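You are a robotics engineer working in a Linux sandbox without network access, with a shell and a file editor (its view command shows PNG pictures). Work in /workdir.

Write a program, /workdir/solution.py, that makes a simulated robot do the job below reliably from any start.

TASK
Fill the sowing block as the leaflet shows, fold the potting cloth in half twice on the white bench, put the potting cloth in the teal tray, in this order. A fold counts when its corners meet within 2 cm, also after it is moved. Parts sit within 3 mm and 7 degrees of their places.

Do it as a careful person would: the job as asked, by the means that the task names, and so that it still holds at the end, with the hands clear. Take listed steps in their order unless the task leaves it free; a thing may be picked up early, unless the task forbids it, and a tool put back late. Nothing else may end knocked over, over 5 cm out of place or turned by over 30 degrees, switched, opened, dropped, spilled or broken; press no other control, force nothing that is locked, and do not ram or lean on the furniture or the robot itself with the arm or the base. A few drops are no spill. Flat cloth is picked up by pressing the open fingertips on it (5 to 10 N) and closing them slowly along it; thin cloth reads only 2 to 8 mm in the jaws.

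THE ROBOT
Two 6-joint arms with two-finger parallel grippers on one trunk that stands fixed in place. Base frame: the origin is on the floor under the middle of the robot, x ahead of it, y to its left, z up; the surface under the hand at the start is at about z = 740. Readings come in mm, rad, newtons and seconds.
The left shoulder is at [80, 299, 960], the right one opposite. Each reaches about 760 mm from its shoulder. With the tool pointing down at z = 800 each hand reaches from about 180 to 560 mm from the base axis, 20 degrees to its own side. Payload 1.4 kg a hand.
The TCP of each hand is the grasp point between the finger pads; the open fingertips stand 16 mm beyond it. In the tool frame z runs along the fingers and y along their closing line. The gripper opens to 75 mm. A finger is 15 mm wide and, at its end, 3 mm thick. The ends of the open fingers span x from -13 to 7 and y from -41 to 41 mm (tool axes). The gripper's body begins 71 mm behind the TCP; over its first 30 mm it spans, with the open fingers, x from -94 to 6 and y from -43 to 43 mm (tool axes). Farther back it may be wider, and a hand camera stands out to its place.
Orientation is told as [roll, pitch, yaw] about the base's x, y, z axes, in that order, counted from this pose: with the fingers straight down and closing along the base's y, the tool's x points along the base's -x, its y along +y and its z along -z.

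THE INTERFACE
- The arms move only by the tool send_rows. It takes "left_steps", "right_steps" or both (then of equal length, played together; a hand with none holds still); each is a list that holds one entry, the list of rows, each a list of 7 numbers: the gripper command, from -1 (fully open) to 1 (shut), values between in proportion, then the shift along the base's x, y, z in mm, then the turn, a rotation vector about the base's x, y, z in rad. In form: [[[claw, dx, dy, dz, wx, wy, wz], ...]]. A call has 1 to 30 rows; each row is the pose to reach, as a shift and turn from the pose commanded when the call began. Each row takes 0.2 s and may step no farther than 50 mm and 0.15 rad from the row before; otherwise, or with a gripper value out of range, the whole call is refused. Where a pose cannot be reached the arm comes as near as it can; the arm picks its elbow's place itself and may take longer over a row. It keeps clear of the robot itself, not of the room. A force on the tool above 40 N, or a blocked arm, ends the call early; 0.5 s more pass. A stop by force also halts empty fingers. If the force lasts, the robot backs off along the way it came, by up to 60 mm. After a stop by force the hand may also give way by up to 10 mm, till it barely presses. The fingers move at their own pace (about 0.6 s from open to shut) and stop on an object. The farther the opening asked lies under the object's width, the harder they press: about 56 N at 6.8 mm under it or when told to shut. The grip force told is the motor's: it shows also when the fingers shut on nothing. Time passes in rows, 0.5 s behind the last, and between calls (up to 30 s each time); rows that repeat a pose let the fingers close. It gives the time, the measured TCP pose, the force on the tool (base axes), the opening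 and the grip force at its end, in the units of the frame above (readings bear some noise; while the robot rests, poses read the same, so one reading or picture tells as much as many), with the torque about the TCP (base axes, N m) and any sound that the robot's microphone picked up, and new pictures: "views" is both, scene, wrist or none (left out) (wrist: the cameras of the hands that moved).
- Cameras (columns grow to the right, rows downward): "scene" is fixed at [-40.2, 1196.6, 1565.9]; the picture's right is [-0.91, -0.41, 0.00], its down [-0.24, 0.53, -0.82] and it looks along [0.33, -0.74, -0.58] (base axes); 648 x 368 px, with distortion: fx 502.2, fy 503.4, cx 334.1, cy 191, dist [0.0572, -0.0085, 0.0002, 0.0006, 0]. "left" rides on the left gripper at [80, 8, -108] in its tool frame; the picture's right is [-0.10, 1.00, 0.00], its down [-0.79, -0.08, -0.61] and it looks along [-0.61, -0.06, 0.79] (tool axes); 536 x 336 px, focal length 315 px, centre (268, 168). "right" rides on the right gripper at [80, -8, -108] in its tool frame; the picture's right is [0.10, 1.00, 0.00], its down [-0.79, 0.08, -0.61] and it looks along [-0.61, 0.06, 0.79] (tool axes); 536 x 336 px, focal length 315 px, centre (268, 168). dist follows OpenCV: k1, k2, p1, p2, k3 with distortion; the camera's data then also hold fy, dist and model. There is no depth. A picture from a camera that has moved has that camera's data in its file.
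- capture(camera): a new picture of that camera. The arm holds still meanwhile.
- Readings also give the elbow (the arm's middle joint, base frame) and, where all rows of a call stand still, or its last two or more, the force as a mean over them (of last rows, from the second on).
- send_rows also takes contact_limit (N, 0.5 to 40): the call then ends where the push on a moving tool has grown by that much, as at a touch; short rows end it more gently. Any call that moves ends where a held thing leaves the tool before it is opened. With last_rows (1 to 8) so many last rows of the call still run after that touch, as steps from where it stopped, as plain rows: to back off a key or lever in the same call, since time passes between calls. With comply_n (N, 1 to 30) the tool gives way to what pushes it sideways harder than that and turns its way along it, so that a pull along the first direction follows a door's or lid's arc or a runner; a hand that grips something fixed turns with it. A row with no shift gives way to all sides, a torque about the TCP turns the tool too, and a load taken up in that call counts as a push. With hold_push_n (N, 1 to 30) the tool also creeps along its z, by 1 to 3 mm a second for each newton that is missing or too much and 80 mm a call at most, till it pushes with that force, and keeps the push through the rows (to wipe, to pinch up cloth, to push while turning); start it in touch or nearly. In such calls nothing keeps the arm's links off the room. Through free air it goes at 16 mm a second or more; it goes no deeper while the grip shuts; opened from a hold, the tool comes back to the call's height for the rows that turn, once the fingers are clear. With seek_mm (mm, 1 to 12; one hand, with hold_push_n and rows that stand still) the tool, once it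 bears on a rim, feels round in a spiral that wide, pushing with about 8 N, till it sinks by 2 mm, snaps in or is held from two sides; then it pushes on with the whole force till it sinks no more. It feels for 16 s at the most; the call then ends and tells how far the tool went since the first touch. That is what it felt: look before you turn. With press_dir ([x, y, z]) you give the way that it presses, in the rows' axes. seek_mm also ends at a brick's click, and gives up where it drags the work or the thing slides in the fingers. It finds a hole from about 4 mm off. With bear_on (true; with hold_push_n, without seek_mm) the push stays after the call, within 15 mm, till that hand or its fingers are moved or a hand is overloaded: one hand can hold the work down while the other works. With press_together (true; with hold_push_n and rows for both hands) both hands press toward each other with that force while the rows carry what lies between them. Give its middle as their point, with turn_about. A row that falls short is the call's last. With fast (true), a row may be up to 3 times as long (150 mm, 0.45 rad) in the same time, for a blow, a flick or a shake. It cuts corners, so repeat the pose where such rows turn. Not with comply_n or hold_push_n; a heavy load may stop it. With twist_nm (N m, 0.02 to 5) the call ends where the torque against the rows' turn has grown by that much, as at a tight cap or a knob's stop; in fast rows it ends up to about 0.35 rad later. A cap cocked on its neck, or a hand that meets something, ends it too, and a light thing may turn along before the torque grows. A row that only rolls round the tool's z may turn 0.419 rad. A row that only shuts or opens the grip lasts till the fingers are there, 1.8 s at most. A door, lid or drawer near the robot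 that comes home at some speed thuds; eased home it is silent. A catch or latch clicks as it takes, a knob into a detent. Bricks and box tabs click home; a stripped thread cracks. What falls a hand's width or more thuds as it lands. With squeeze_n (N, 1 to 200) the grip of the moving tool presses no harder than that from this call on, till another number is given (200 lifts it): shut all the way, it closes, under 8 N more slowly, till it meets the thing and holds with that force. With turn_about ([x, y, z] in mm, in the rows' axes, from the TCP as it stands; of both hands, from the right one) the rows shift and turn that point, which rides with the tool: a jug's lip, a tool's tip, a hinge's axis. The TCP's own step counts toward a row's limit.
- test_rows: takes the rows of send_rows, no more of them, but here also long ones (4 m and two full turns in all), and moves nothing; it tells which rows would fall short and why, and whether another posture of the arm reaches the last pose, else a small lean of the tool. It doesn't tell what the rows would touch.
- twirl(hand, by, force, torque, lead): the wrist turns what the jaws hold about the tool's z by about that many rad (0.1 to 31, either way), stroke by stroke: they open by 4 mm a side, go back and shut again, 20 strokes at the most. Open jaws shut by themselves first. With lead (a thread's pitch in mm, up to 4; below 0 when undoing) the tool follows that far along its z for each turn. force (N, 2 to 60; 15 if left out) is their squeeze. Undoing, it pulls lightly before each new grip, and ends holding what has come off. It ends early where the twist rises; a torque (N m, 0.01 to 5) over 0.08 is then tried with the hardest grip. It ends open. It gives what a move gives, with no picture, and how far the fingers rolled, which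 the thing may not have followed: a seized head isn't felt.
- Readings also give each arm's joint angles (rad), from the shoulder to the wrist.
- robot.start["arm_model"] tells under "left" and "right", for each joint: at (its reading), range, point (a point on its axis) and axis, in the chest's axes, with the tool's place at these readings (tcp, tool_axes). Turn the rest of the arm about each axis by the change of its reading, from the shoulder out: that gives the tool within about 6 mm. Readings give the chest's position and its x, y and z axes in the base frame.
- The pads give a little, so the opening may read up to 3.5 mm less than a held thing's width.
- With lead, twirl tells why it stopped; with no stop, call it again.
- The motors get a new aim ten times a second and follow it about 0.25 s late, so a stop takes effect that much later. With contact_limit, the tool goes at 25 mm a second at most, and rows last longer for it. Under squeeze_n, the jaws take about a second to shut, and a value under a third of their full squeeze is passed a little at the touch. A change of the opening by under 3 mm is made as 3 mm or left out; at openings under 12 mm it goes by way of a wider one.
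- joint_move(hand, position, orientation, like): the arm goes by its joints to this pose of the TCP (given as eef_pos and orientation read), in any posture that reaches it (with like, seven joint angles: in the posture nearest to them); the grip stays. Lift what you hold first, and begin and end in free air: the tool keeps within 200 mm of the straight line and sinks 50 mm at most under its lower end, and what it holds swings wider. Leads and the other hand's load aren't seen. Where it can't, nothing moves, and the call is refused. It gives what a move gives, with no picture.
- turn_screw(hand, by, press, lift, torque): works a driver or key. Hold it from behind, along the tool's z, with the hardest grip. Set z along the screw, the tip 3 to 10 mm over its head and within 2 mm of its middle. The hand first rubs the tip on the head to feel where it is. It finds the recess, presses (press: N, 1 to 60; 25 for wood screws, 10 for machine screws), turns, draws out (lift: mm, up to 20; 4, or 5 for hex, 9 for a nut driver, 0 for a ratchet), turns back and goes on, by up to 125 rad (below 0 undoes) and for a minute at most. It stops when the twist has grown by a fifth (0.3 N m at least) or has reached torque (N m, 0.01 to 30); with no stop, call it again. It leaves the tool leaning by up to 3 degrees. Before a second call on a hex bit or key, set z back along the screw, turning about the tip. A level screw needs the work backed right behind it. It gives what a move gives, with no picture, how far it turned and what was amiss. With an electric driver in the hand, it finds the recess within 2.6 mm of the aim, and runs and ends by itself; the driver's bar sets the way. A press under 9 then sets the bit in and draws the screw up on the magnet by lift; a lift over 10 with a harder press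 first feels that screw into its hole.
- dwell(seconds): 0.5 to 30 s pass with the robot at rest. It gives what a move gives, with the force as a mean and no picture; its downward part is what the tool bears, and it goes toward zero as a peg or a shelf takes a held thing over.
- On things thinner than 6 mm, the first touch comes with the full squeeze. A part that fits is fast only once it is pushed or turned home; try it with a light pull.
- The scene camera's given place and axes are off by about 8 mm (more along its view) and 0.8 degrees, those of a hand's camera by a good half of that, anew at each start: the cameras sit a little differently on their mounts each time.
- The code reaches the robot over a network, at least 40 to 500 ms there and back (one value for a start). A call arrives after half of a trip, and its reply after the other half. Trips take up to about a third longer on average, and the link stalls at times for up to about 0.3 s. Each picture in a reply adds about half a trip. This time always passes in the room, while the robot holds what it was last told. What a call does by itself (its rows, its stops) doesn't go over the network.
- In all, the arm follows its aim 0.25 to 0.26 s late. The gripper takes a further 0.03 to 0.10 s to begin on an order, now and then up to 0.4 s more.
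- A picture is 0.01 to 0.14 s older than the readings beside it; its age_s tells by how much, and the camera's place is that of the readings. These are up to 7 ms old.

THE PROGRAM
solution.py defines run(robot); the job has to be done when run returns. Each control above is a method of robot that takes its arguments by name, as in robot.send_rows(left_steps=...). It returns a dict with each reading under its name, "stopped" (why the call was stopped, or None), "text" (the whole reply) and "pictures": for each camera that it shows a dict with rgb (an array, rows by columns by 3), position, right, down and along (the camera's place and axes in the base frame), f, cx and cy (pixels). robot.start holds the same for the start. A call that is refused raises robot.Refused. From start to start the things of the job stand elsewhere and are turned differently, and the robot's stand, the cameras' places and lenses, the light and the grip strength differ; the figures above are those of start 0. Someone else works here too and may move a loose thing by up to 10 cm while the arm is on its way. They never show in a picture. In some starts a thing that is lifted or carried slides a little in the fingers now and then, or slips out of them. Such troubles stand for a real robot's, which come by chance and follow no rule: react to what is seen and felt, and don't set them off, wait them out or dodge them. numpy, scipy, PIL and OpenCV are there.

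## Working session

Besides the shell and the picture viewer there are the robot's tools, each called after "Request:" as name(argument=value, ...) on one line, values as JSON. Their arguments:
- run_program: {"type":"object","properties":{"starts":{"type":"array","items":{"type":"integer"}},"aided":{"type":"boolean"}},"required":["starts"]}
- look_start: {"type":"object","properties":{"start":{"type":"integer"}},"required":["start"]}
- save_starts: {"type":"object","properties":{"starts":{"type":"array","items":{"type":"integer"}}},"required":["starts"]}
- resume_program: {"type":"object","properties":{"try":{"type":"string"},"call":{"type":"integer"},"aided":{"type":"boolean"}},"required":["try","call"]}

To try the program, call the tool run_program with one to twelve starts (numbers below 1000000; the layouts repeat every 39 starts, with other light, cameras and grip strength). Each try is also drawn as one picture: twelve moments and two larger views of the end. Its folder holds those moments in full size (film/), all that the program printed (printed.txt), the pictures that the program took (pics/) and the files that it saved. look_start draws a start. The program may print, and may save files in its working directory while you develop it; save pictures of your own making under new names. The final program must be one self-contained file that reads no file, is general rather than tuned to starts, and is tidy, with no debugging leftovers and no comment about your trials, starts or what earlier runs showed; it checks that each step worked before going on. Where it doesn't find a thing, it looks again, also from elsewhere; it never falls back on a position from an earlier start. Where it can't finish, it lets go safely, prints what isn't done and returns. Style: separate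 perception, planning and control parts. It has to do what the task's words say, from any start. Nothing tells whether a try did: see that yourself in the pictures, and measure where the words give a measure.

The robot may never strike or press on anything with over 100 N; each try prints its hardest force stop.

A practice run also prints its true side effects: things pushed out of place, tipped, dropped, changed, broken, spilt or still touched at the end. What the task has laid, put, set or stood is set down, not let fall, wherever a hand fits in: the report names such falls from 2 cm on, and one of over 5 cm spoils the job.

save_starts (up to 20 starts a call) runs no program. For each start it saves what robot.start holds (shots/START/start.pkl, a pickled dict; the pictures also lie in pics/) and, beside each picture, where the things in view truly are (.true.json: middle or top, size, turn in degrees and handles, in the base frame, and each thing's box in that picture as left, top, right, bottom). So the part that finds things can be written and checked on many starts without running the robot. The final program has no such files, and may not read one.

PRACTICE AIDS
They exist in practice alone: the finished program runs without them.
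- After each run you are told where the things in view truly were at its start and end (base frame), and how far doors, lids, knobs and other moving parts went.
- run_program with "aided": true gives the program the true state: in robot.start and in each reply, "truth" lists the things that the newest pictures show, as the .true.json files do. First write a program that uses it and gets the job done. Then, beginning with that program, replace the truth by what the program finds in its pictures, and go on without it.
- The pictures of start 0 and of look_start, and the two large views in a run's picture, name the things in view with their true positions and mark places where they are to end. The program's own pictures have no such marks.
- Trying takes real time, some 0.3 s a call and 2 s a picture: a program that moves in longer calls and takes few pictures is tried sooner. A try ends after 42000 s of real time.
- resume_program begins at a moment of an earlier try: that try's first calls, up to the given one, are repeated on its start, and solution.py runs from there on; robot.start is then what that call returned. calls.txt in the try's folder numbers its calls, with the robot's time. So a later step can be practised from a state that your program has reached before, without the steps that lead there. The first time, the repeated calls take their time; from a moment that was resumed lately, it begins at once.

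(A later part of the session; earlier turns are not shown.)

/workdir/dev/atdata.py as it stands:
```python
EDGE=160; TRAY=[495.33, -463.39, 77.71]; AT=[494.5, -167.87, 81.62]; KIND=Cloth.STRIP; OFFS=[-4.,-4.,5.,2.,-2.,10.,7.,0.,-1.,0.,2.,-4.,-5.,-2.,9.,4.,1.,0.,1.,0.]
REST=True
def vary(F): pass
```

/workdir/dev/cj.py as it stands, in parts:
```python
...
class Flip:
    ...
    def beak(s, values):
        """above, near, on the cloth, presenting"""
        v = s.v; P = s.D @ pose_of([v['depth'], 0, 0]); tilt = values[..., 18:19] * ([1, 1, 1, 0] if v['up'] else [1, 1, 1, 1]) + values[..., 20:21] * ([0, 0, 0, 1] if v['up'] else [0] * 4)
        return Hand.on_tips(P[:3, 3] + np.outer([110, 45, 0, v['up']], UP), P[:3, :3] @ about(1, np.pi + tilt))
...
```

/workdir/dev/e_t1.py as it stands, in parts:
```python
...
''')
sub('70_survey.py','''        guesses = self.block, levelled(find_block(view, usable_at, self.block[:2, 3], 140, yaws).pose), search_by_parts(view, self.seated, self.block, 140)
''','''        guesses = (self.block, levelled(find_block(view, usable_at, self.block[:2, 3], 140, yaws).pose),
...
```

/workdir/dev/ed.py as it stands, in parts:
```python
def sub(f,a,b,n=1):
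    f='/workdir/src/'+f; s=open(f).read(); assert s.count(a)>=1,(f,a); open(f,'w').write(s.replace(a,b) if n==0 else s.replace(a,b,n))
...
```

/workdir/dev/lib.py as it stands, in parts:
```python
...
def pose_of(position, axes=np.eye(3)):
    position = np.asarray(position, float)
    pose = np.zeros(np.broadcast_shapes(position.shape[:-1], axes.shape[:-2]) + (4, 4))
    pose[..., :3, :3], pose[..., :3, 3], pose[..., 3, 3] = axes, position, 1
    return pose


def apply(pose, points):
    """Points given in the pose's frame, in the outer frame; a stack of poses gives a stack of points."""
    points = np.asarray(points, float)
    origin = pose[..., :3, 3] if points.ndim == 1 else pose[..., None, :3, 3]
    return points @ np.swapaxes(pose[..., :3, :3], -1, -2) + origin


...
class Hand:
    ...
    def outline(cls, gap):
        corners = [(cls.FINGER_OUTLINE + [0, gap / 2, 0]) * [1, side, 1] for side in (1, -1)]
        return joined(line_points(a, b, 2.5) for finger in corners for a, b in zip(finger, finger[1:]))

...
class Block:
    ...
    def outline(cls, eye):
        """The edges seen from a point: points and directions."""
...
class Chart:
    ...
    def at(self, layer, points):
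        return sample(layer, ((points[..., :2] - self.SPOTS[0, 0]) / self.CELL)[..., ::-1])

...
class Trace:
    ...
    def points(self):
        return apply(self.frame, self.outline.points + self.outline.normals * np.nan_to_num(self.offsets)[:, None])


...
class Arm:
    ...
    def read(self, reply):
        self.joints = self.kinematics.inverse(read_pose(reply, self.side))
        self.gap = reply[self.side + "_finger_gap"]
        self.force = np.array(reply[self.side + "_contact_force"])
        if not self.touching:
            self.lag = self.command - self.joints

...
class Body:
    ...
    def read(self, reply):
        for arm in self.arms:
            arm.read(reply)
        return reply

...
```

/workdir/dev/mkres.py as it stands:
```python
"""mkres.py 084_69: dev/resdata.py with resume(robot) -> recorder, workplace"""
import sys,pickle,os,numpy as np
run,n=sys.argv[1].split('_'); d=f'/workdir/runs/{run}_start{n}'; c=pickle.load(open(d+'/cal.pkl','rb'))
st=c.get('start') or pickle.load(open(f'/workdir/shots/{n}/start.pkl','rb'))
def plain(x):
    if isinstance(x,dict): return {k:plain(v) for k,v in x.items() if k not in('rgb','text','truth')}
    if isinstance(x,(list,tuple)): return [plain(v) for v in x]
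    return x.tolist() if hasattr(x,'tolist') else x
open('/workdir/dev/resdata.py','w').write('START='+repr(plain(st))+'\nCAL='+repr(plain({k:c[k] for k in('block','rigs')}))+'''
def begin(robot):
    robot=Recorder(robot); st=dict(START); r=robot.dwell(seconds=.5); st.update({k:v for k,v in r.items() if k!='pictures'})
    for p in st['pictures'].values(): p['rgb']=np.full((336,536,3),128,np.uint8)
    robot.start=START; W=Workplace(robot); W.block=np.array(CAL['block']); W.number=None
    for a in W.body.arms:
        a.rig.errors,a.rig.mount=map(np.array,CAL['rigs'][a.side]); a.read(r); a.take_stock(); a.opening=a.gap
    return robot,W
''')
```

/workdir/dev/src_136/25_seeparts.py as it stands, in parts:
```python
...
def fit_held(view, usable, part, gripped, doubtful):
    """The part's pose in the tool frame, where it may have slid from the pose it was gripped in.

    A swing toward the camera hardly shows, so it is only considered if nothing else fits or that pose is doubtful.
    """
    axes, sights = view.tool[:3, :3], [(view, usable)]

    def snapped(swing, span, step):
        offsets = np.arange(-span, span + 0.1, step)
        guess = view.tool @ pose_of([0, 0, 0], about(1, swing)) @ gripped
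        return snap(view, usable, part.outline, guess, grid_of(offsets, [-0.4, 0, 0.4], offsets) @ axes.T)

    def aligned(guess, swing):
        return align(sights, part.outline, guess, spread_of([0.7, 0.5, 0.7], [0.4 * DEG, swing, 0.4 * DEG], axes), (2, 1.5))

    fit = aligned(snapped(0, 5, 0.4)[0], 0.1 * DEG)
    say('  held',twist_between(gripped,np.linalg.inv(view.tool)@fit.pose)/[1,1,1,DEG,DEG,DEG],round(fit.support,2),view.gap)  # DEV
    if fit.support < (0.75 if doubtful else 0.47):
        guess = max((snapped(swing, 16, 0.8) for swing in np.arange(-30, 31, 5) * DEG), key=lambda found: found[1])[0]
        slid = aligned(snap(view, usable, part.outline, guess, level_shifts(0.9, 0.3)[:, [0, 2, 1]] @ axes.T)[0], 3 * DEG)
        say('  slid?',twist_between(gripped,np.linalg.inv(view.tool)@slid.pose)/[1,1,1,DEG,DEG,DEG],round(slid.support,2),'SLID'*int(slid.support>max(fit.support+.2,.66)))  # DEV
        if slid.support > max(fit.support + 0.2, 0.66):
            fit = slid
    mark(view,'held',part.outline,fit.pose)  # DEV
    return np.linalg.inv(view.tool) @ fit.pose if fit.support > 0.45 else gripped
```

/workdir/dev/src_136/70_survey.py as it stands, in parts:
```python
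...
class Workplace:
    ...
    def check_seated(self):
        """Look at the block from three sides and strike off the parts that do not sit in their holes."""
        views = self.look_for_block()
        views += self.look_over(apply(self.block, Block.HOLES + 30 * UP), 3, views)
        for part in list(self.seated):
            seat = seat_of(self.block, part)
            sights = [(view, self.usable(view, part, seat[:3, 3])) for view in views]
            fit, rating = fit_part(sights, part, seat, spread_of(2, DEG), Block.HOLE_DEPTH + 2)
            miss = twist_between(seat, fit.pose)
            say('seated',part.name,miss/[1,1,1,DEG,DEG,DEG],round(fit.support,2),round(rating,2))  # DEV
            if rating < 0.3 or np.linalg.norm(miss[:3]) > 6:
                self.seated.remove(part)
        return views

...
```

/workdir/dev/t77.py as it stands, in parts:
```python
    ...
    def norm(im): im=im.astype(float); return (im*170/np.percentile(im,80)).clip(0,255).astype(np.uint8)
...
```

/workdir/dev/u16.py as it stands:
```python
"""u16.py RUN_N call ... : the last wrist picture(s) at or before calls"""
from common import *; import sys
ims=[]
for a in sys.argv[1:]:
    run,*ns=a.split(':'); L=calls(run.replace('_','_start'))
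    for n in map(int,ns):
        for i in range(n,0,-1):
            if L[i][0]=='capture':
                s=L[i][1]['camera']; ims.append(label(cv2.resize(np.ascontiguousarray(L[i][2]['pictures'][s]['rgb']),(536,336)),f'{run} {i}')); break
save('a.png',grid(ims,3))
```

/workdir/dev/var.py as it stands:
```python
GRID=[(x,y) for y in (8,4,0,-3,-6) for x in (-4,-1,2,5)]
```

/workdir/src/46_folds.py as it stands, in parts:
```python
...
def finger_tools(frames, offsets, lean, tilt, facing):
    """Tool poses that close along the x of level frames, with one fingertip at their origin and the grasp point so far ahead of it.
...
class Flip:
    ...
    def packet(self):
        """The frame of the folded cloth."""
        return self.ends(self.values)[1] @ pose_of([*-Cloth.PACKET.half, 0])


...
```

```bash
cd /workdir; grep -n "^class Haul" -A62 src/46_folds.py | cut -d- -f2- | grep -v "^$"; grep "haul\|SHOT beak\|SHOT setback\|SHOT gripped\|OFFS P\|RESULT P" runs/141_start429/log.txt | cut -c1-150; grep capture runs/141_start429/calls.txt | awk '$1>575{printf "%s ",$1}'; cd dev; python3 u16.py 141_429:582 141_429:588 141_429:594 141_429:625 141_429:657 141_429:688 141_437:524 141_437:532 141_437:533
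```

```text
438:class Haul:
    """A hand grips the packet across its last fold, raises that edge and trails the rest over the tray's rim.
    The upper finger comes down on the front of the round fold, since behind its crest it would roll up the top layer.
    A fold that slopes like a ramp escapes this grip, so with each miss that finger starts farther back.
    The values of a plan are the packet's place and yaw at the start, how far aside and how turned it ends in the
    tray, and the hand's tilt along the fold and its lean toward the trailing cloth, each at the grip and at the end.
    """
    GAP, OPENING, LEAN, THINNEST = 42.0, 22.0, 40 * DEG, 1.0
    ABOVE, NEAR, ON, SHUT, RAISED, OVER, ACROSS, DOWN, LAID = range(9)
    # Frame (the fold at the start, the packet at the end), the lower fingertip's x and z in it, gap and share of the second angles.
    STATIONS = np.array([[0, -45, 110, GAP, 0], [0, -40, 35, GAP, 0], [0, -26.5, -1, GAP, 0], [0, 11, -1, 0, 0], [0, -9, 65, 0, 0.1],
                         [1, 76, 65, 0, 0.5], [1, -30, 65, 0, 0.9], [1, -68, 30, 0, 1], [1, -72, 12, 0, 1]])
    def __init__(self, site, rig, packet, misses=0):
        self.site, self.rig, self.start = site, rig, place_of(packet.frame)
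        self.fold = pose_of([apply(np.linalg.inv(packet.frame), packet.points[12])[0], 0, 0])
        self.stations = self.STATIONS.copy()
        self.stations[[self.ON, self.SHUT], 1] += np.minimum(misses * np.array([7, 2.5]), [28, 5])
        self.stations[self.SHUT, 2] -= 2 * min(misses, 1)
        self.middle = frame_at(site.tray[:2, 3], (heading(site.tray[:3, 0]) - np.pi / 4) % (np.pi / 2) + np.pi / 4)
    def ends(self, values):
        """The packet's frames at the start and in the tray."""
        return frame_at(values, values[..., 2]), self.middle @ pose_of(values[..., 3:4] * [0, 1, 0], about(2, values[..., 4]))
    def tools(self, values):
        (start, end), (which, x, z, gap, share) = self.ends(values), self.stations.T
        frames = np.where(which[:, None, None] < 1, (start @ self.fold)[..., None, :, :], end[..., None, :, :])
        tilt, lean = (values[..., k:k + 1] + (values[..., k + 1:k + 2] - values[..., k:k + 1]) * share for k in (5, 7))
        return finger_tools(frames @ pose_of(np.c_[x, 0 * x, z]), gap / 2, lean, tilt, -1)
    def bends(self, values):
        """How far the packet turns on its way to the tray, how far that way runs across it, and its length."""
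        start, end = self.ends(values)
        turn, way = wrap(values[:, 2] - heading(end[:, :3, 0])), (start @ self.fold)[:, :3, 3] - apply(end, [self.STATIONS[self.OVER, 1], 0, 0])
        return turn, wrap(heading(way) - values[:, 2] + turn / 2), np.linalg.norm(way, axis=1)
    def strains(self, values):
        tools, (turn, across, length) = self.tools(values), self.bends(values)
        carrying = np.concatenate([tools[:, self.SHUT:], leaving(tools[:, -1])], 1)
        corners = apply(np.linalg.inv(self.site.tray) @ self.ends(values)[1], border_of(-Cloth.PACKET.half, Cloth.PACKET.half, 2))
        return stacked([self.site.strains(self.rig, tools[:, :self.SHUT], self.GAP)[0],
                        self.site.strains(self.rig, carrying, self.OPENING)[0], (np.abs(corners[..., :2]) - Tray.INNER + 8) / 3,
                        (np.abs(turn) - 22 * DEG) / (8 * DEG), (np.abs(across) - 16 * DEG) / (8 * DEG), (length - 170) / 40])
    def solve(self, free, more):
        """Finds the free values nearest to the liked ones, heeding more strains; gives the worst strain."""
        def rate(chosen):
            values = np.tile(liked, (len(chosen), 1))
            values[:, free] = chosen
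            bends = np.transpose(self.bends(values)) - [0, 0, 90]
            dislikes = np.c_[(values - liked) / leeway, (values[:, 6] - values[:, 5]) / (15 * DEG), bends / [15 * DEG, 8 * DEG, 25]]
            return stacked([self.strains(values), *more(values)]), dislikes
        liked, leeway = np.r_[self.start, 0, 0, 0, 0, self.LEAN, 28 * DEG], np.r_[150, 500, 5, 6, np.array([6, 25, 25, 3, 10]) * DEG]
        seed = np.r_[place_of(self.middle @ pose_of([255, 0, 0])), liked[3:]]
        self.values = liked.copy()
        seeds = seed, seed + leeway * [0, 0, 0, 0, 0, 1, 1, 0, -1]
        self.values[free], strain = best_values(rate, [seed[free] for seed in seeds], np.r_[30, 30, 0.2, leeway[3:]][free])
        return strain
[552 1016s] RESULT P fold 15 at 333 -54 -5 | 71,85 74,80 77,83 75,79
[552 1016s] OFFS P 4 1 -2 -2 -2 | -1 -2 1 3 6 | 1 2 0 -5 -9 | -9 -1 2 7 6
[561 1031s] haul 12.5 [333, -54, -5, 7, -15, 18, 51, 82, 50]
[584 1092s] RESULT P slid 17 at 302 -153 124 | 73,83 78,78 80,79 78,75
[584 1092s] OFFS P 2 1 -1 0 -1 | 0 -1 0 4 6 | 2 2 1 -3 -5 | -2 -1 2 6 7
[593 1107s] haul 0.6 [302, -153, 124, 1, 1, 12, 15, 39, 11]
[599 1120s] SHOT beak 599 192,-138,16 194,-131,1 191,-130,3 196,-130,16 top 39 g 75.0 42.6
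[602 1125s] SHOT setback 601 191,-137,16 194,-130,1 191,-129,3 195,-130,16 top 39 g 75.0 0.0
[624 1163s] haul 0.1 [300, -152, 123, 1, 1, 11, 16, 40, 11]
[630 1176s] SHOT beak 630 191,-137,16 194,-130,1 191,-129,3 195,-130,16 top 39 g 75.0 43.0
[633 1180s] SHOT setback 632 188,-131,16 191,-125,1 188,-124,3 192,-124,16 top 39 g 75.0 0.0
[655 1219s] haul 0.7 [297, -148, 122, 2, 2, 18, 24, 40, 17]
[661 1232s] SHOT beak 661 188,-131,16 191,-125,1 188,-124,3 192,-124,16 top 39 g 75.0 43.0
[664 1236s] SHOT setback 663 184,-125,16 187,-118,1 184,-117,3 188,-118,16 top 39 g 75.0 0.0
[686 1274s] haul 0.8 [294, -141, 122, 0, 0, 24, 24, 40, 18]
[693 1288s] SHOT beak 693 184,-125,16 187,-118,1 184,-117,3 188,-118,16 top 39 g 75.0 42.0
[695 1293s] SHOT gripped 695 182,-121,16 184,-114,1 181,-113,3 185,-113,16 top 43 g 75.0 1.8
[708 1321s] RESULT P tray 34 at 471 -361 110 | 52,95 78,79 80,80 76,74
[708 1321s] OFFS P 3 2 -1 -1 -1 | -3 9 1 1 1 | 0 5 3 -1 -7 | -5 -1 4 6 7
578 581 584 587 590 593 597 602 609 612 615 618 621 624 628 633 640 643 646 649 652 655 659 664 671 674 677 680 683 686 690 702 705 708 711 714 717 721 729 
```

View /workdir/view/a.png

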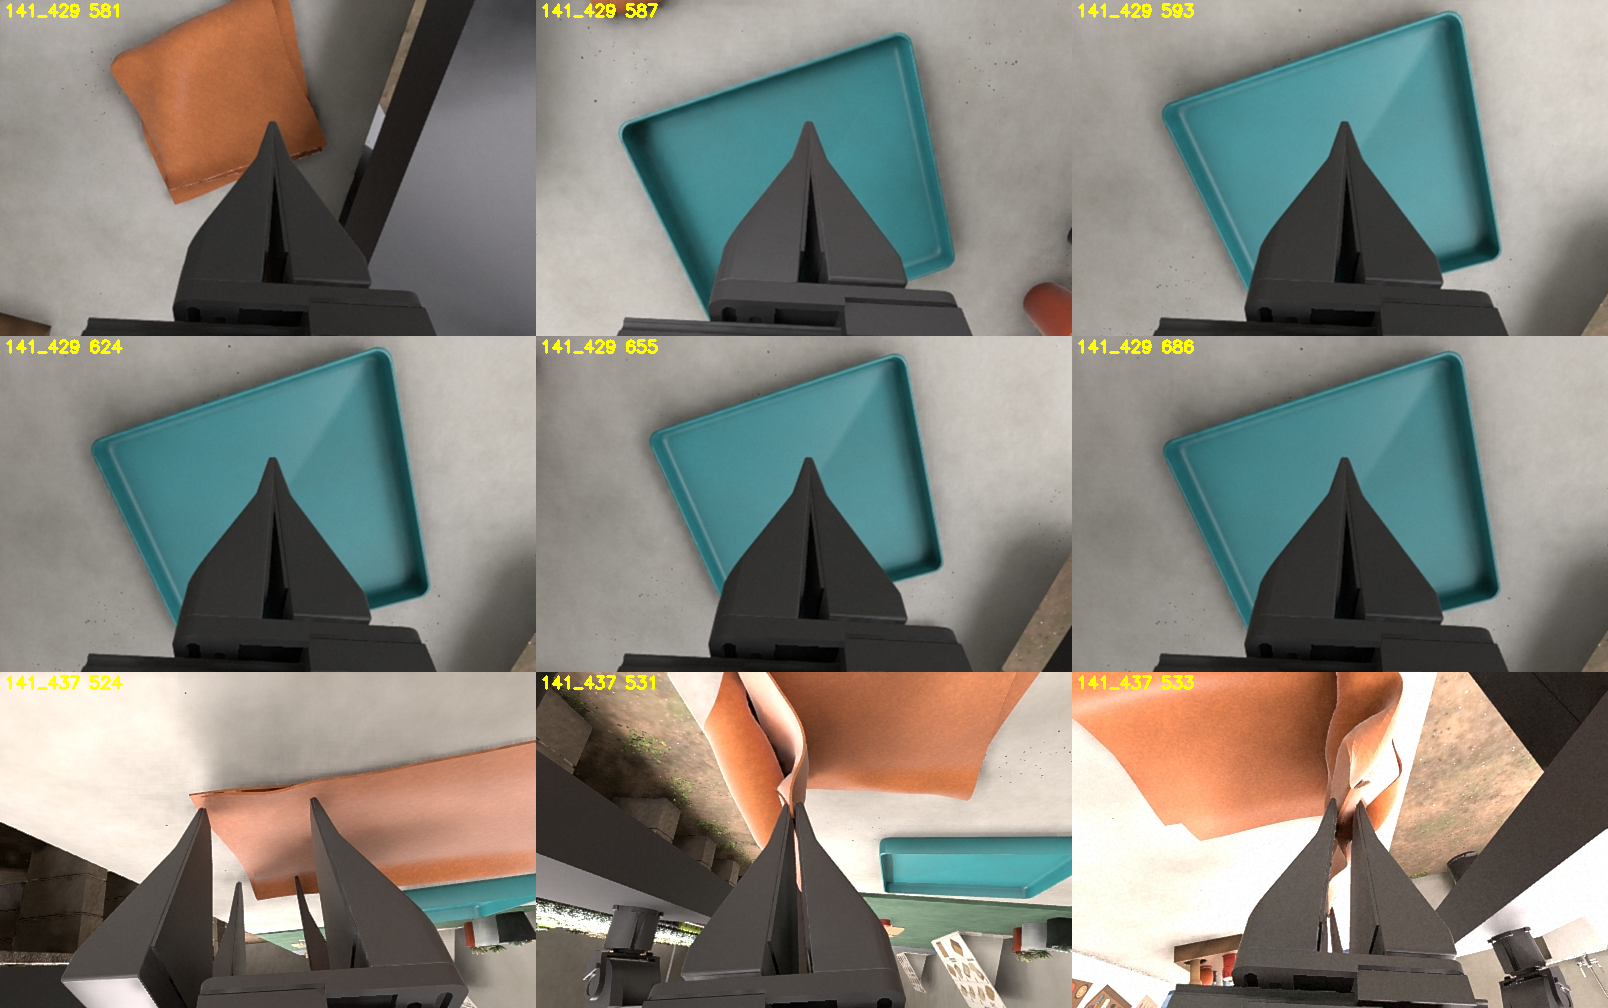

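```bash
cd /workdir/dev; cat > /tmp/c1.py <<'E'
import glob,re,numpy as np
rows=[]
for f in sorted(glob.glob('/workdir/runs/1[1-4]*/log.txt')):
    if int(f.split('/')[3][:3])<117: continue
    t=open(f).read()
    g=re.findall(r'SHOT gripped.* top (\d+) g \S+ (\S+)',t); b=re.findall(r'SHOT beak.* top (\d+)',t); r=re.findall(r'RESULT P (\w+) (\d+) at.*\| (.*)',t)
    p=re.findall(r'pinch \[(.*)\]',t)
    if not g or not r: continue
    pre=[x for x in r if x[0] in('fold','slid')]; post=[x for x in r if x[0] in('tray',)]
    if not post: continue
    def d(x):
        c=np.array([y.split(',') for y in x[2].split()],float); return c[0]-c[1]
    rows.append((f.split('/')[3].replace('_start','_'),len(b),int(b[0]),float(g[-1][1]),*(d(post[-1])-d(pre[-1]) if pre else [99,99]),int(post[-1][1]),p[-1] if p else ''))
one=[r for r in rows if r[1]==1]; print(len(rows),len(one),'gap',np.percentile([r[3] for r in one],[0,5,25,50,75,100]),'top',np.percentile([r[2] for r in one],[0,25,50,75,90,100]))
for r in rows:
    if r[1]>1 or r[3]<2.6 or r[2]>36: print(*r)
print(sorted(float(r[-1].split(',')[0]) for r in rows if r[-1])[:12],np.median([float(r[-1].split(',')[0]) for r in rows if r[-1]]))
E
python3 /tmp/c1.py; python3 u16.py 141_429:546 141_429:549 141_429:552 141_429:597 141_429:628 141_429:690; ls ../runs/141_start429 | grep -v "^m0" | tr '\n' ' '
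```

```text
100 86 gap [1.4   1.525 2.1   2.6   3.1   4.8  ] top [18. 26. 27. 31. 33. 47.]
117_274 4 28 2.4 -10.0 3.0 44 6.3, 7.7
117_279 2 31 2.9 -12.0 5.0 26 8.7, 3.1
117_280 1 26 1.4 2.0 5.0 29 6.1, 8.7
117_282 1 30 2.4 3.0 3.0 16 4.1, 5.8
117_283 1 27 1.8 3.0 3.0 21 9.9, 3.4
117_287 5 31 1.9 -43.0 5.0 61 6.2, 10.9
117_291 3 20 2.6 -22.0 11.0 31 6.4, 7.7
119_314 1 34 2.2 1.0 3.0 17 4.8, 7.8
119_315 1 27 1.4 -1.0 2.0 17 6.5, 4.2
119_316 1 24 1.6 5.0 5.0 16 7.4, 8.4
119_323 1 31 1.6 5.0 1.0 17 6.8, 3.4
119_328 1 24 2.4 2.0 2.0 17 5.7, 8.4
119_333 1 26 1.5 5.0 2.0 14 4.8, 3.7
119_334 1 36 2.1 4.0 3.0 18 7.3, 7.0
120_335 1 27 2.0 3.0 -1.0 17 6.2, 7.5
120_336 1 26 2.4 1.0 0.0 17 4.3, 8.6
120_337 2 28 1.4 1.0 4.0 17 5.8, 3.7
120_338 4 28 1.8 -26.0 10.0 33 5.5, 10.0
120_341 1 35 2.2 -1.0 0.0 18 6.2, 4.7
120_343 2 27 1.6 3.0 6.0 16 4.2, 3.2
120_344 1 26 2.2 4.0 3.0 18 7.0, 4.6
120_345 2 26 2.6 8.0 0.0 15 4.8, 3.8
120_346 1 28 1.9 2.0 3.0 18 5.2, 4.0
120_348 1 31 1.6 7.0 1.0 22 4.2, 6.1
129_349 1 29 2.4 4.0 0.0 17 8.1, 4.5
129_350 1 27 1.7 -1.0 4.0 19 3.9, 3.9
129_354 1 28 1.7 2.0 5.0 16 7.6, 9.1
129_356 1 26 2.2 2.0 2.0 14 5.0, 4.0
130_351 1 33 1.4 3.0 1.0 17 6.1, 4.1
130_364 1 26 2.1 4.0 2.0 14 6.7, 3.8
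130_377 1 33 2.0 6.0 1.0 16 5.8, 11.0
130_390 1 42 2.7 4.0 0.0 17 4.7, 4.3
130_396 1 25 2.0 0.0 3.0 15 4.3, 5.0
131_379 1 47 4.8 -2.0 4.0 15 8.6, 3.4
131_401 2 33 2.2 6.0 2.0 18 9.3, 9.6
131_404 1 37 3.1 7.0 1.0 16 6.2, 8.7
131_406 2 23 1.6 5.0 1.0 28 7.2, 8.6
131_408 1 22 2.2 1.0 3.0 16 5.0, 3.6
131_410 4 28 4.2 -10.0 1.0 20 7.3, 3.4
139_406 3 26 1.8 -2.0 9.0 33 7.0, 2.6
139_415 1 26 2.0 4.0 2.0 18 3.6, 3.6
139_416 1 27 2.2 2.0 3.0 17 5.0, 5.3
139_417 1 30 1.9 6.0 1.0 16 4.3, 3.4
139_421 2 29 1.8 2.0 2.0 17 3.3, 4.7
139_424 1 27 1.7 -5.0 3.0 19 4.5, 7.8
140_426 1 32 2.3 4.0 0.0 15 4.0, 2.9
140_439 1 28 2.2 0.0 4.0 16 3.9, 4.4
140_440 1 26 1.5 2.0 2.0 18 4.4, 4.4
140_444 1 42 3.1 0.0 6.0 16 4.1, 7.0
141_429 4 39 1.8 -21.0 11.0 34 7.0, 4.6
141_430 1 26 2.2 3.0 1.0 18 4.2, 3.6
141_432 1 26 2.0 4.0 2.0 16 6.6, 3.6
141_433 1 25 2.2 3.0 2.0 17 6.5, 3.2
141_435 1 32 1.8 17.0 -1.0 12 2.4, 8.6
141_436 1 29 2.5 3.0 1.0 17 8.5, 3.5
141_445 1 26 1.9 3.0 2.0 16 3.7, 3.4
[2.4, 3.3, 3.3, 3.6, 3.7, 3.8, 3.9, 3.9, 4.0, 4.0, 4.1, 4.1] 5.85
cal.pkl calls.txt film film.png log.pkl log.txt pics printed.txt solution.py 
```

View /workdir/view/a.png

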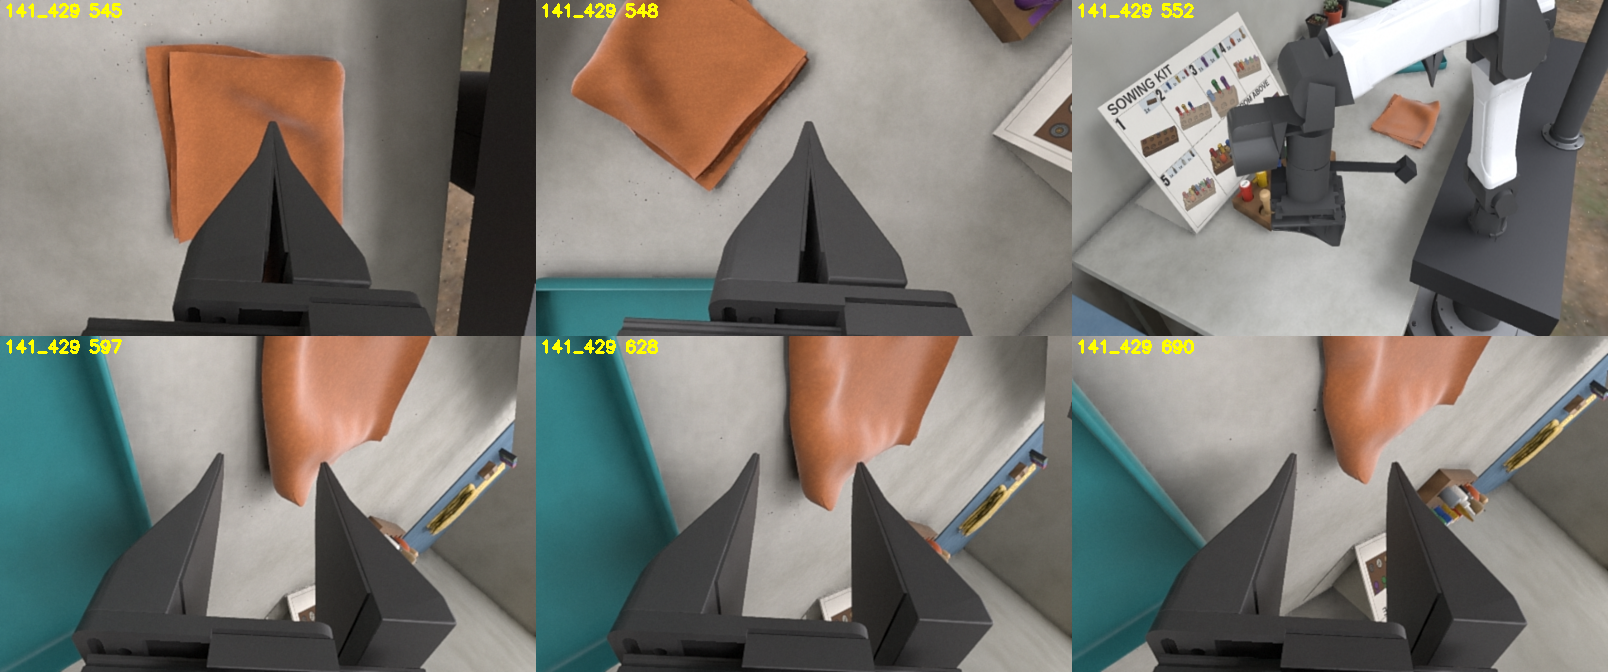

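```bash
cd /workdir; grep -n "^class Pat" -A28 src/46_folds.py | cut -d- -f2- | grep -v "^$"; cat dev/prep.sh dev/res.sh dev/y1.py; cd dev; python3 u16.py 141_429:702 141_429:708 141_429:721
```

```text
82:class Pat:
    """A hand presses the packet's corners flat in the tray, since the pinch leaves the top one curled up.
    The values of a plan are the hand's yaw, tilt and lean.
    """
    GAP, FORCE, INSET = 6.0, 10.0, (11, 8)
    def __init__(self, site, rig, packet):
        border = apply(np.linalg.inv(packet.frame), packet.points)
        self.site, self.rig, self.spot = site, rig, apply(packet.frame, [*(border[[4, 5], [0, 1]] - self.INSET), 9])
    def tools(self, values):
        """Above the spot, near it and on it."""
        axes = about(2, values[..., 0]) @ about(0, values[..., 2]) @ about(1, np.pi - values[..., 1])
        return Hand.on_tips(self.spot + np.outer([110, 45, 0], UP), np.repeat(axes[..., None, :, :], 3, -3))
    def plan(self):
        """Finds the most upright hand that the arm can bring there; gives its worst strain."""
        def rate(values):
            return stacked([self.site.strains(self.rig, self.tools(values), self.GAP)[0]]), (values - liked) / leeway
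        liked, leeway = np.r_[heading(self.spot - self.rig.kinematics.base), 0, 0], np.array([60, 30, 25]) * DEG
        self.values, strain = best_values(rate, liked + leeway * np.array([[0, 0.7, 0], [1, 0.5, 0], [-1, 0.5, 0]]), leeway)
        return strain
class Drape:
    """The first fold: both hands pinch up a ridge across the cloth, lift it till the halves hang, and lay these down trailing.
#!/bin/bash
# prep.sh RUN_N CALL 'python for vary'
cd /workdir/dev; python3 mkres.py $1; python3 mkat.py $1 $2; printf "REST=${REST:-False}\ndef vary(F):\n    $3\n" > var.py; ./build.sh resdata.py atdata.py var.py cw.py p1.py
#!/bin/bash
d=$(ls -dt /workdir/runs/*/ | head -1); echo $d; grep -h "bite\|SHOT pinched\|RESULT\|SETBACK" $d/log.txt | cut -d' ' -f3- | cut -c1-130
ints=lambda a:' '.join('%d'%round(v) if v==v else '-' for v in np.ravel(a))
_run=run
def run(robot):
    global SHOT
    LIMIT[0]=3500; robot=Recorder(robot); T=robot.T; box=[]; init=Folding.__init__
    def keep(s,w): init(s,w); box.append(s)
    Folding.__init__=keep
    def shot(tag):
        F=box[0]; W=F.workplace; n=_CLOCK[0]
        if tag=='start': pickle.dump(dict(start=robot.start,block=W.block,rigs={a.side:(a.rig.errors,a.rig.mount) for a in W.body.arms}),open('cal.pkl','wb'))
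        if 'potting cloth' not in T: return say('SHOT-',tag,n,'g',W.left.gap,W.right.gap)
        if tag in('setback','fold','patted'): robot.capture(camera='scene')
        t=T['potting cloth']; C=np.array(t['own_corners'])
        say('SHOT',tag,n,' '.join('%d,%d,%d'%tuple(c-[0,0,740]) for c in C),'top',int(t['top_z']-740),'g',W.left.gap,W.right.gap)
        if tag in('start','slid','fold','tray'):
            c=F.cloth; D=apply(np.linalg.inv(c.frame),C)[:,:2]; kind={Cloth.OPEN:'O',Cloth.STRIP:'S',Cloth.PACKET:'P'}[c.outline]
            d=lambda i,j:np.linalg.norm(C[i]-C[j]); sp=0 if kind=='O' else max(d(0,3),d(1,2)) if kind=='S' else max(d(i,j) for i in range(4) for j in range(4))
            say('RESULT',kind,tag,round(sp),'at',ints(place_of(c.frame)/[1,1,DEG]),'|',' '.join('%d,%d'%tuple(np.round(p)) for p in D)); say('OFFS',kind,' | '.join(map(ints,c.offsets.reshape(4,5))))
    SHOT=shot; _run(robot); say('END')
```

View /workdir/view/a.png

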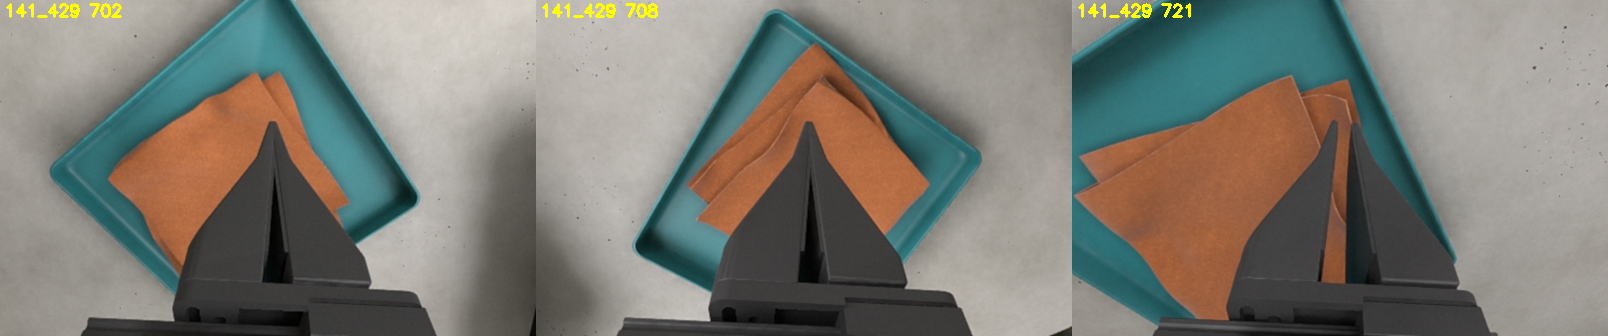

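```bash
cd /workdir/dev; cat p1.py; cat mkat.py | head -30; grep -n "^class Outline" -A16 ../src/10_things.py | cut -d- -f2-; grep -n "def finger_tools" -A10 ../src/46_folds.py | cut -d- -f2-; grep "haul\|SHOT beak\|SHOT setback\|SHOT gripped" ../runs/120_start338/log.txt ../runs/131_start410/log.txt ../runs/117_start287/log.txt -h | cut -c1-110
```

```text
def run(robot):
    F=setup(robot); T=F.robot.T; F.workplace.places={}; L,R=F.arms; B=F.body
    F.watch.edge=EDGE; F.watch.tray=Trace(Tray.OUTER,frame_at(TRAY,TRAY[2]*DEG),np.zeros(20))
    F.cloth=Trace(KIND,frame_at(AT,AT[2]*DEG),np.array(OFFS)); vary(F)
    try:
        if KIND is Cloth.STRIP: F.fold_again()
        if REST: F.put_away()
    except Exception: say('RESULT FAILED',traceback.format_exc()[-300:]); SHOT('end')
"""mkat.py 096_126 call: state of the cloth at that call -> atdata.py"""
import sys,re,pickle
run,n=sys.argv[1].split('_'); call=int(sys.argv[2])
log=''.join(l for l in open(f'/workdir/runs/{run}_start{n}/log.txt') if re.match(r'\[\d+ ',l) and int(l[1:].split()[0])<=call+1 and ('SHOT' not in l))
g=lambda w:[float(x) for x in re.findall(rf'search {w} \(array\(\[(.*?)\]',log)[-1].split(',')]
k,o=re.findall(r'OFFS (\w) (.*)',log)[-1]
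open('atdata.py','w').write(f"EDGE={max(160,pickle.load(open('layouts.pkl','rb'))[int(n)%39]['edge'])}; TRAY={g('teal tray')}; AT={g('potting cloth')}; KIND=Cloth.{dict(S='STRIP',P='PACKET',O='OPEN')[k]}; OFFS=[{','.join('np.nan' if x=='-' else x+'.' for x in o.replace('|','').split())}]\nREST=True\ndef vary(F): pass\n")
115:class Outline:
    """A level rectangle by half its size, with five stations on each side from +x round to -y.

    Bulges move the stations outward, and height is how far the border may stand up.
    """

    def __init__(self, half, bulges=0.0, sides=(0, 1, 2, 3), height=0.0):
        self.half, self.height = np.array(half, float), height
        self.normals = np.repeat(about(2, np.array(sides) * np.pi / 2)[..., 0], 5, 0)
        along = np.cross(UP, self.normals) * np.tile([-0.9, -0.45, 0, 0.45, 0.9], len(sides))[:, None]
        self.points = (self.normals + along) * np.r_[half, 0] + self.normals * np.reshape(bulges, (-1, 1))


class Cloth:
    """The potting cloth with its wavy hem: open, folded once and folded twice. The last fold lies at -x of its frame.

    The line that halves the open cloth runs along the y of the frame MIDDLE.
67:def finger_tools(frames, offsets, lean, tilt, facing):
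    """Tool poses that close along the x of level frames, with one fingertip at their origin and the grasp point so far ahead of it.

    lean points the fingers along x, tilt points them along y times facing.
    """
    leaning = frames[..., :3, :3] @ about(1, -lean)
    tips = frames[..., :3, 3] + leaning[..., 0] * np.asarray(offsets)[..., None]
    return Hand.on_tips(tips, leaning @ about(2, facing * np.pi / 2) @ about(1, np.pi - tilt))


def stacked(parts):
[637 1019s] haul 8.5 [400, 53, 2, 21, -3, -40, 11, 53, 31]
[669 1073s] haul 1.1 [468, -31, 93, 0, 0, 5, 5, 38, 21]
[675 1083s] SHOT beak 675 387,42,13 385,46,1 383,47,3 394,47,13 top 28 g 30.4 42.2
[678 1088s] SHOT setback 677 387,42,13 385,46,1 383,47,3 394,47,13 top 30 g 30.4 0.0
[700 1122s] haul 0.8 [466, -32, 90, 1, 2, 7, 6, 39, 21]
[706 1132s] SHOT beak 706 388,43,13 386,47,1 384,48,3 394,48,13 top 28 g 30.4 42.0
[709 1136s] SHOT setback 708 387,44,13 386,48,1 384,49,3 394,49,13 top 29 g 30.4 0.0
[731 1170s] haul 0.8 [466, -31, 90, 1, 1, 8, 6, 40, 21]
[737 1180s] SHOT beak 737 387,44,13 386,48,1 384,49,3 394,49,13 top 28 g 30.4 42.0
[740 1185s] SHOT setback 739 387,47,13 385,51,1 384,52,3 394,52,13 top 29 g 30.4 0.0
[762 1219s] haul 0.8 [464, -27, 89, 1, 2, 8, 6, 40, 21]
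[768 1229s] SHOT beak 768 387,49,13 386,54,1 384,54,3 394,54,13 top 28 g 30.4 41.9
[770 1234s] SHOT gripped 770 380,44,15 380,56,1 378,56,3 387,56,13 top 43 g 30.4 1.8
[590 1169s] haul 8.5 [399, -63, 5, 20, 3, -37, -6, 37, 15]
[619 1234s] haul 1.5 [441, -68, 90, 0, -1, 8, 6, 37, 21]
[625 1250s] SHOT beak 625 360,7,15 362,8,1 360,13,3 363,12,12 top 28 g 29.7 42.0
[628 1255s] SHOT setback 627 359,8,14 362,8,1 360,13,3 363,13,12 top 29 g 29.7 0.3
[651 1302s] haul 0.8 [441, -68, 89, 0, -1, 7, 5, 39, 21]
[657 1317s] SHOT beak 657 359,7,15 362,8,1 360,13,3 363,13,12 top 28 g 29.7 42.0
[660 1322s] SHOT setback 659 359,9,14 362,9,1 360,14,3 363,14,12 top 29 g 29.7 0.0
[682 1367s] haul 0.8 [441, -66, 89, 0, -1, 8, 6, 40, 21]
[689 1385s] SHOT beak 689 359,9,15 362,10,1 360,14,3 363,14,12 top 28 g 29.7 42.0
[692 1390s] SHOT setback 691 359,12,15 362,13,1 359,18,3 363,18,12 top 28 g 29.7 0.0
[714 1435s] haul 0.8 [441, -62, 89, 0, -1, 8, 6, 40, 21]
[720 1451s] SHOT beak 720 359,12,15 362,13,1 359,18,3 363,18,12 top 28 g 29.7 42.3
[722 1456s] SHOT gripped 722 360,11,15 362,14,1 359,19,3 364,18,13 top 44 g 29.7 4.2
[567 950s] haul 10.1 [393, -89, -4, 18, -5, -45, 12, 31, 14]
[597 1008s] haul 3.0 [394, -166, 66, 13, 8, 22, 15, 39, 19]
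[626 1061s] haul 0.6 [387, -122, 101, 0, -1, 8, 11, 40, 19]
[632 1071s] SHOT beak 632 288,-76,15 294,-61,1 292,-58,3 299,-65,14 top 31 g 30.4 41.9
[635 1076s] SHOT setback 634 287,-75,15 294,-60,1 292,-57,3 298,-64,14 top 33 g 30.4 0.0
[657 1111s] haul 0.7 [388, -121, 101, 0, 0, 13, 12, 40, 20]
[664 1123s] SHOT beak 664 288,-75,15 294,-60,1 292,-57,3 298,-64,14 top 32 g 30.4 41.6
[667 1128s] SHOT setback 666 287,-73,15 294,-58,1 291,-55,3 298,-62,14 top 33 g 30.4 0.0
[689 1163s] haul 0.6 [387, -119, 101, 0, -1, 8, 10, 40, 18]
[696 1175s] SHOT beak 696 287,-73,15 294,-58,1 292,-55,3 298,-62,14 top 32 g 30.4 42.2
[699 1180s] SHOT setback 698 286,-68,15 293,-53,1 291,-50,3 297,-57,14 top 33 g 30.4 0.0
[721 1215s] haul 0.7 [386, -115, 101, 0, 0, 12, 11, 40, 19]
[730 1229s] SHOT beak 730 287,-68,15 293,-53,1 291,-50,3 297,-57,14 top 32 g 30.4 42.1
[733 1233s] SHOT setback 732 286,-65,15 293,-50,1 290,-47,3 297,-54,14 top 33 g 30.4 0.0
[755 1269s] haul 0.7 [385, -111, 101, 0, -1, 8, 11, 40, 19]
[764 1283s] SHOT beak 764 286,-65,15 293,-50,1 290,-47,3 297,-54,14 top 32 g 30.4 41.8
[766 1287s] SHOT gripped 766 289,-67,15 293,-50,1 290,-47,3 297,-54,14 top 31 g 30.4 1.9
```

```bash
cd /workdir/dev; rm -rf src_141; cp -r ../src src_141; cat > /tmp/e.py <<'E'
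from ed import *
sub('46_folds.py','''        self.fold = pose_of([apply(np.linalg.inv(packet.frame), packet.points[12])[0], 0, 0])
        self.stations = self.STATIONS.copy()
        self.stations[[self.ON, self.SHUT], 1] += np.minimum(misses * np.array([7, 2.5]), [28, 5])
        self.stations[self.SHUT, 2] -= 2 * min(misses, 1)
''','''        depth, station = self.GRIPS[min(misses, len(self.GRIPS) - 1)]
        front, self.aside, _ = apply(np.linalg.inv(packet.frame), packet.points[station])
        self.fold, self.stations = pose_of([front, 0, 0]), self.STATIONS.copy()
        self.stations[[self.ON, self.SHUT], 1] += np.minimum(depth * np.array([7, 2.5]), [28, 5])
        self.stations[self.SHUT, 2] -= 2 * min(depth, 1)
''')
sub('46_folds.py','''[1, -68, 30, 0, 1], [1, -72, 12, 0, 1]])
''','''[1, -68, 30, 0, 1], [1, -72, 12, 0, 1]])
    # The grips to try in turn: how far back, and at which station of the packet's outline.
    GRIPS = (0, 12), (1, 12), (2, 12), (3, 12), (4, 12)
''')
sub('46_folds.py','finger_tools(frames @ pose_of(np.c_[x, 0 * x, z]), gap / 2, lean, tilt, -1)','finger_tools(frames @ pose_of(np.c_[x, np.full_like(x, self.aside), z]), gap / 2, lean, tilt, -1)')
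sub('25_seeparts.py','(0.75 if doubtful else 0.47)','(0.75 if doubtful else 0.4)')
sub('70_survey.py','if rating < 0.3 or np.linalg.norm(miss[:3]) > 6:','if rating < 0.37 or np.linalg.norm(miss[:3]) > 6:')
E
PYTHONPATH=.:$PYTHONPATH python3 /tmp/e.py; sed -i 's/grep -h "bite\\|SHOT pinched/grep -h "] haul\\|SHOT gripped\\|bite\\|SHOT pinched/' res.sh; REST=True ./prep.sh 141_429 593 'Haul.GRIPS=(0,13),(0,11),(1,13),(1,11),(2,13),(2,11)'
```

```text
(no output)
```

Request:
resume_program(try="141_start429", call=593, aided=true)

```text
start 429: the program ran to its end; ended at 1208 s after 66 calls; force stops 0; side effects: none; picture: runs/142_start429/film.png
truly, at the start (base frame, mm): sowing block middle [530.0, 283.0, 754.0], turned -99.0 degrees; red seed tube middle [191.0, 462.0, 769.0], turned -167.0 degrees; yellow seed tube middle [397.0, 317.0, 769.0], turned -154.0 degrees; blue seed tube middle [355.0, 449.0, 769.0], turned -170.0 degrees; green seed tube middle [283.0, 448.0, 769.0], turned 57.0 degrees; purple seed tube middle [215.0, 168.0, 769.0], turned -139.0 degrees; soil tamper middle [362.0, 390.0, 775.0], turned -76.0 degrees; dust blower middle [307.0, 318.0, 782.0], turned -17.0 degrees; leaf brush middle [243.0, 263.0, 781.0], turned 118.0 degrees; dropper bottle middle [183.0, 348.0, 780.0], turned -24.0 degrees; seedling dibber middle [330.0, 560.0, 784.0], turned -169.0 degrees; potting cloth middle [420.0, -24.0, 741.0], its own corners [[226.0, 123.0, 742.0], [262.0, -198.0, 741.0], [603.0, -166.0, 741.0], [563.0, 148.0, 756.0]], 100% lying open; white bench top [498.0, 0.0, 740.0], turned -90.0 degrees; sowing leaflet middle [726.0, 281.0, 873.0], turned -92.0 degrees
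truly, at the end (base frame, mm): sowing block middle [530.0, 283.0, 754.0], turned -99.0 degrees; red seed tube middle [576.0, 379.0, 779.0], turned -99.0 degrees; yellow seed tube middle [569.0, 330.0, 779.0], turned -104.0 degrees; blue seed tube middle [561.0, 278.0, 779.0], turned 131.0 degrees; green seed tube middle [553.0, 229.0, 779.0], turned -5.0 degrees; purple seed tube middle [546.0, 178.0, 779.0], turned 137.0 degrees; soil tamper middle [515.0, 389.0, 785.0], turned -72.0 degrees; dust blower middle [509.0, 338.0, 792.0], turned -26.0 degrees; leaf brush middle [501.0, 289.0, 791.0], turned -101.0 degrees; dropper bottle middle [494.0, 238.0, 790.0], turned -113.0 degrees; seedling dibber middle [485.0, 187.0, 794.0], turned 132.0 degrees; potting cloth middle [466.0, -358.0, 749.0], its own corners [[359.0, -326.0, 759.0], [366.0, -316.0, 745.0], [363.0, -314.0, 747.0], [366.0, -316.0, 759.0]], 28% lying open; white bench top [498.0, 0.0, 740.0], turned -90.0 degrees; teal tray top [461.0, -373.0, 744.0], turned -58.0 degrees; teal tray middle [461.0, -373.0, 752.0], turned -58.0 degrees; potted blunt-leaved haworthia middle [778.0, -340.0, 778.0], turned -95.0 degrees
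```

```bash
cd /workdir/dev; ./res.sh; REST=True ./prep.sh 120_338 669 'Haul.GRIPS=(0,13),(0,11),(1,13),(1,11),(2,13),(2,11)'
```

```text
/workdir/runs/142_start429/
haul 0.5 [302, -153, 124, 2, 1, 18, 24, 40, 13]
SHOT gripped 23 191,-139,16 193,-132,1 189,-131,3 194,-132,16 top 37 g 75.0 1.3
RESULT P tray 19 at 467 -359 111 | 70,87 77,78 80,80 76,78
```

Request:
resume_program(try="120_start338", call=669, aided=true)

```text
start 338: the program ran to its end; ended at 1305 s after 155 calls; force stops 0; side effects: none; picture: runs/143_start338/film.png
truly, at the start (base frame, mm): sowing block middle [670.0, 392.0, 754.0], turned -77.0 degrees; red seed tube middle [422.0, 353.0, 769.0], turned 99.0 degrees; yellow seed tube middle [535.0, 335.0, 769.0], turned -48.0 degrees; blue seed tube middle [477.0, 586.0, 769.0], turned 129.0 degrees; green seed tube middle [358.0, 495.0, 769.0], turned -179.0 degrees; purple seed tube middle [336.0, 143.0, 769.0], turned -19.0 degrees; soil tamper middle [442.0, 436.0, 775.0], turned -124.0 degrees; dust blower middle [525.0, 467.0, 782.0], turned -64.0 degrees; leaf brush middle [401.0, 277.0, 781.0], turned 61.0 degrees; dropper bottle middle [413.0, 550.0, 780.0], turned 178.0 degrees; seedling dibber middle [473.0, 296.0, 784.0], turned -129.0 degrees; potting cloth middle [560.0, 10.0, 741.0], its own corners [[373.0, 165.0, 742.0], [396.0, -158.0, 741.0], [739.0, -139.0, 741.0], [715.0, 184.0, 741.0]], 100% lying open; white bench top [648.0, 50.0, 740.0], turned -90.0 degrees; teal tray top [475.0, -295.0, 744.0], turned -91.0 degrees; teal tray middle [475.0, -295.0, 752.0], turned -91.0 degrees
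truly, at the end (base frame, mm): sowing block middle [670.0, 392.0, 754.0], turned -77.0 degrees; red seed tube middle [678.0, 498.0, 779.0], turned 99.0 degrees; yellow seed tube middle [689.0, 448.0, 779.0], turned -9.0 degrees; blue seed tube middle [698.0, 398.0, 779.0], turned 123.0 degrees; green seed tube middle [711.0, 349.0, 779.0], turned 153.0 degrees; purple seed tube middle [722.0, 298.0, 779.0], turned 30.0 degrees; soil tamper middle [619.0, 485.0, 785.0], turned -115.0 degrees; dust blower middle [630.0, 435.0, 792.0], turned -70.0 degrees; leaf brush middle [640.0, 385.0, 791.0], turned 83.0 degrees; dropper bottle middle [652.0, 336.0, 790.0], turned 146.0 degrees; seedling dibber middle [663.0, 286.0, 794.0], turned -130.0 degrees; potting cloth middle [470.0, -44.0, 756.0], its own corners [[391.0, -8.0, 745.0], [396.0, 1.0, 741.0], [394.0, 1.0, 743.0], [402.0, 1.0, 746.0]], 19% lying open; white bench top [648.0, 50.0, 740.0], turned -90.0 degrees; teal tray top [467.0, -150.0, 744.0], turned -86.0 degrees; teal tray middle [467.0, -150.0, 752.0], turned -86.0 degrees
```

```bash
cd /workdir/dev; ./res.sh
```

```text
/workdir/runs/143_start338/
haul 0.7 [468, -31, 93, 0, 0, 8, 7, 39, 20]
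SETBACK the fold is not in the fingers
haul 1.2 [467, -30, 92, 0, 0, 6, 5, 38, 21]
SETBACK the fold is not in the fingers
haul 0.8 [466, -29, 92, 0, 1, 8, 7, 40, 21]
SHOT gripped 97 383,44,13 382,48,1 380,49,3 390,49,13 top 29 g 30.4 1.8
SETBACK the cloth is not in the fingers
haul 13.3 [497, -183, 78, 31, 3, 1, 2, 40, 22]
RESULT FAILED ", line 1899, in play
```

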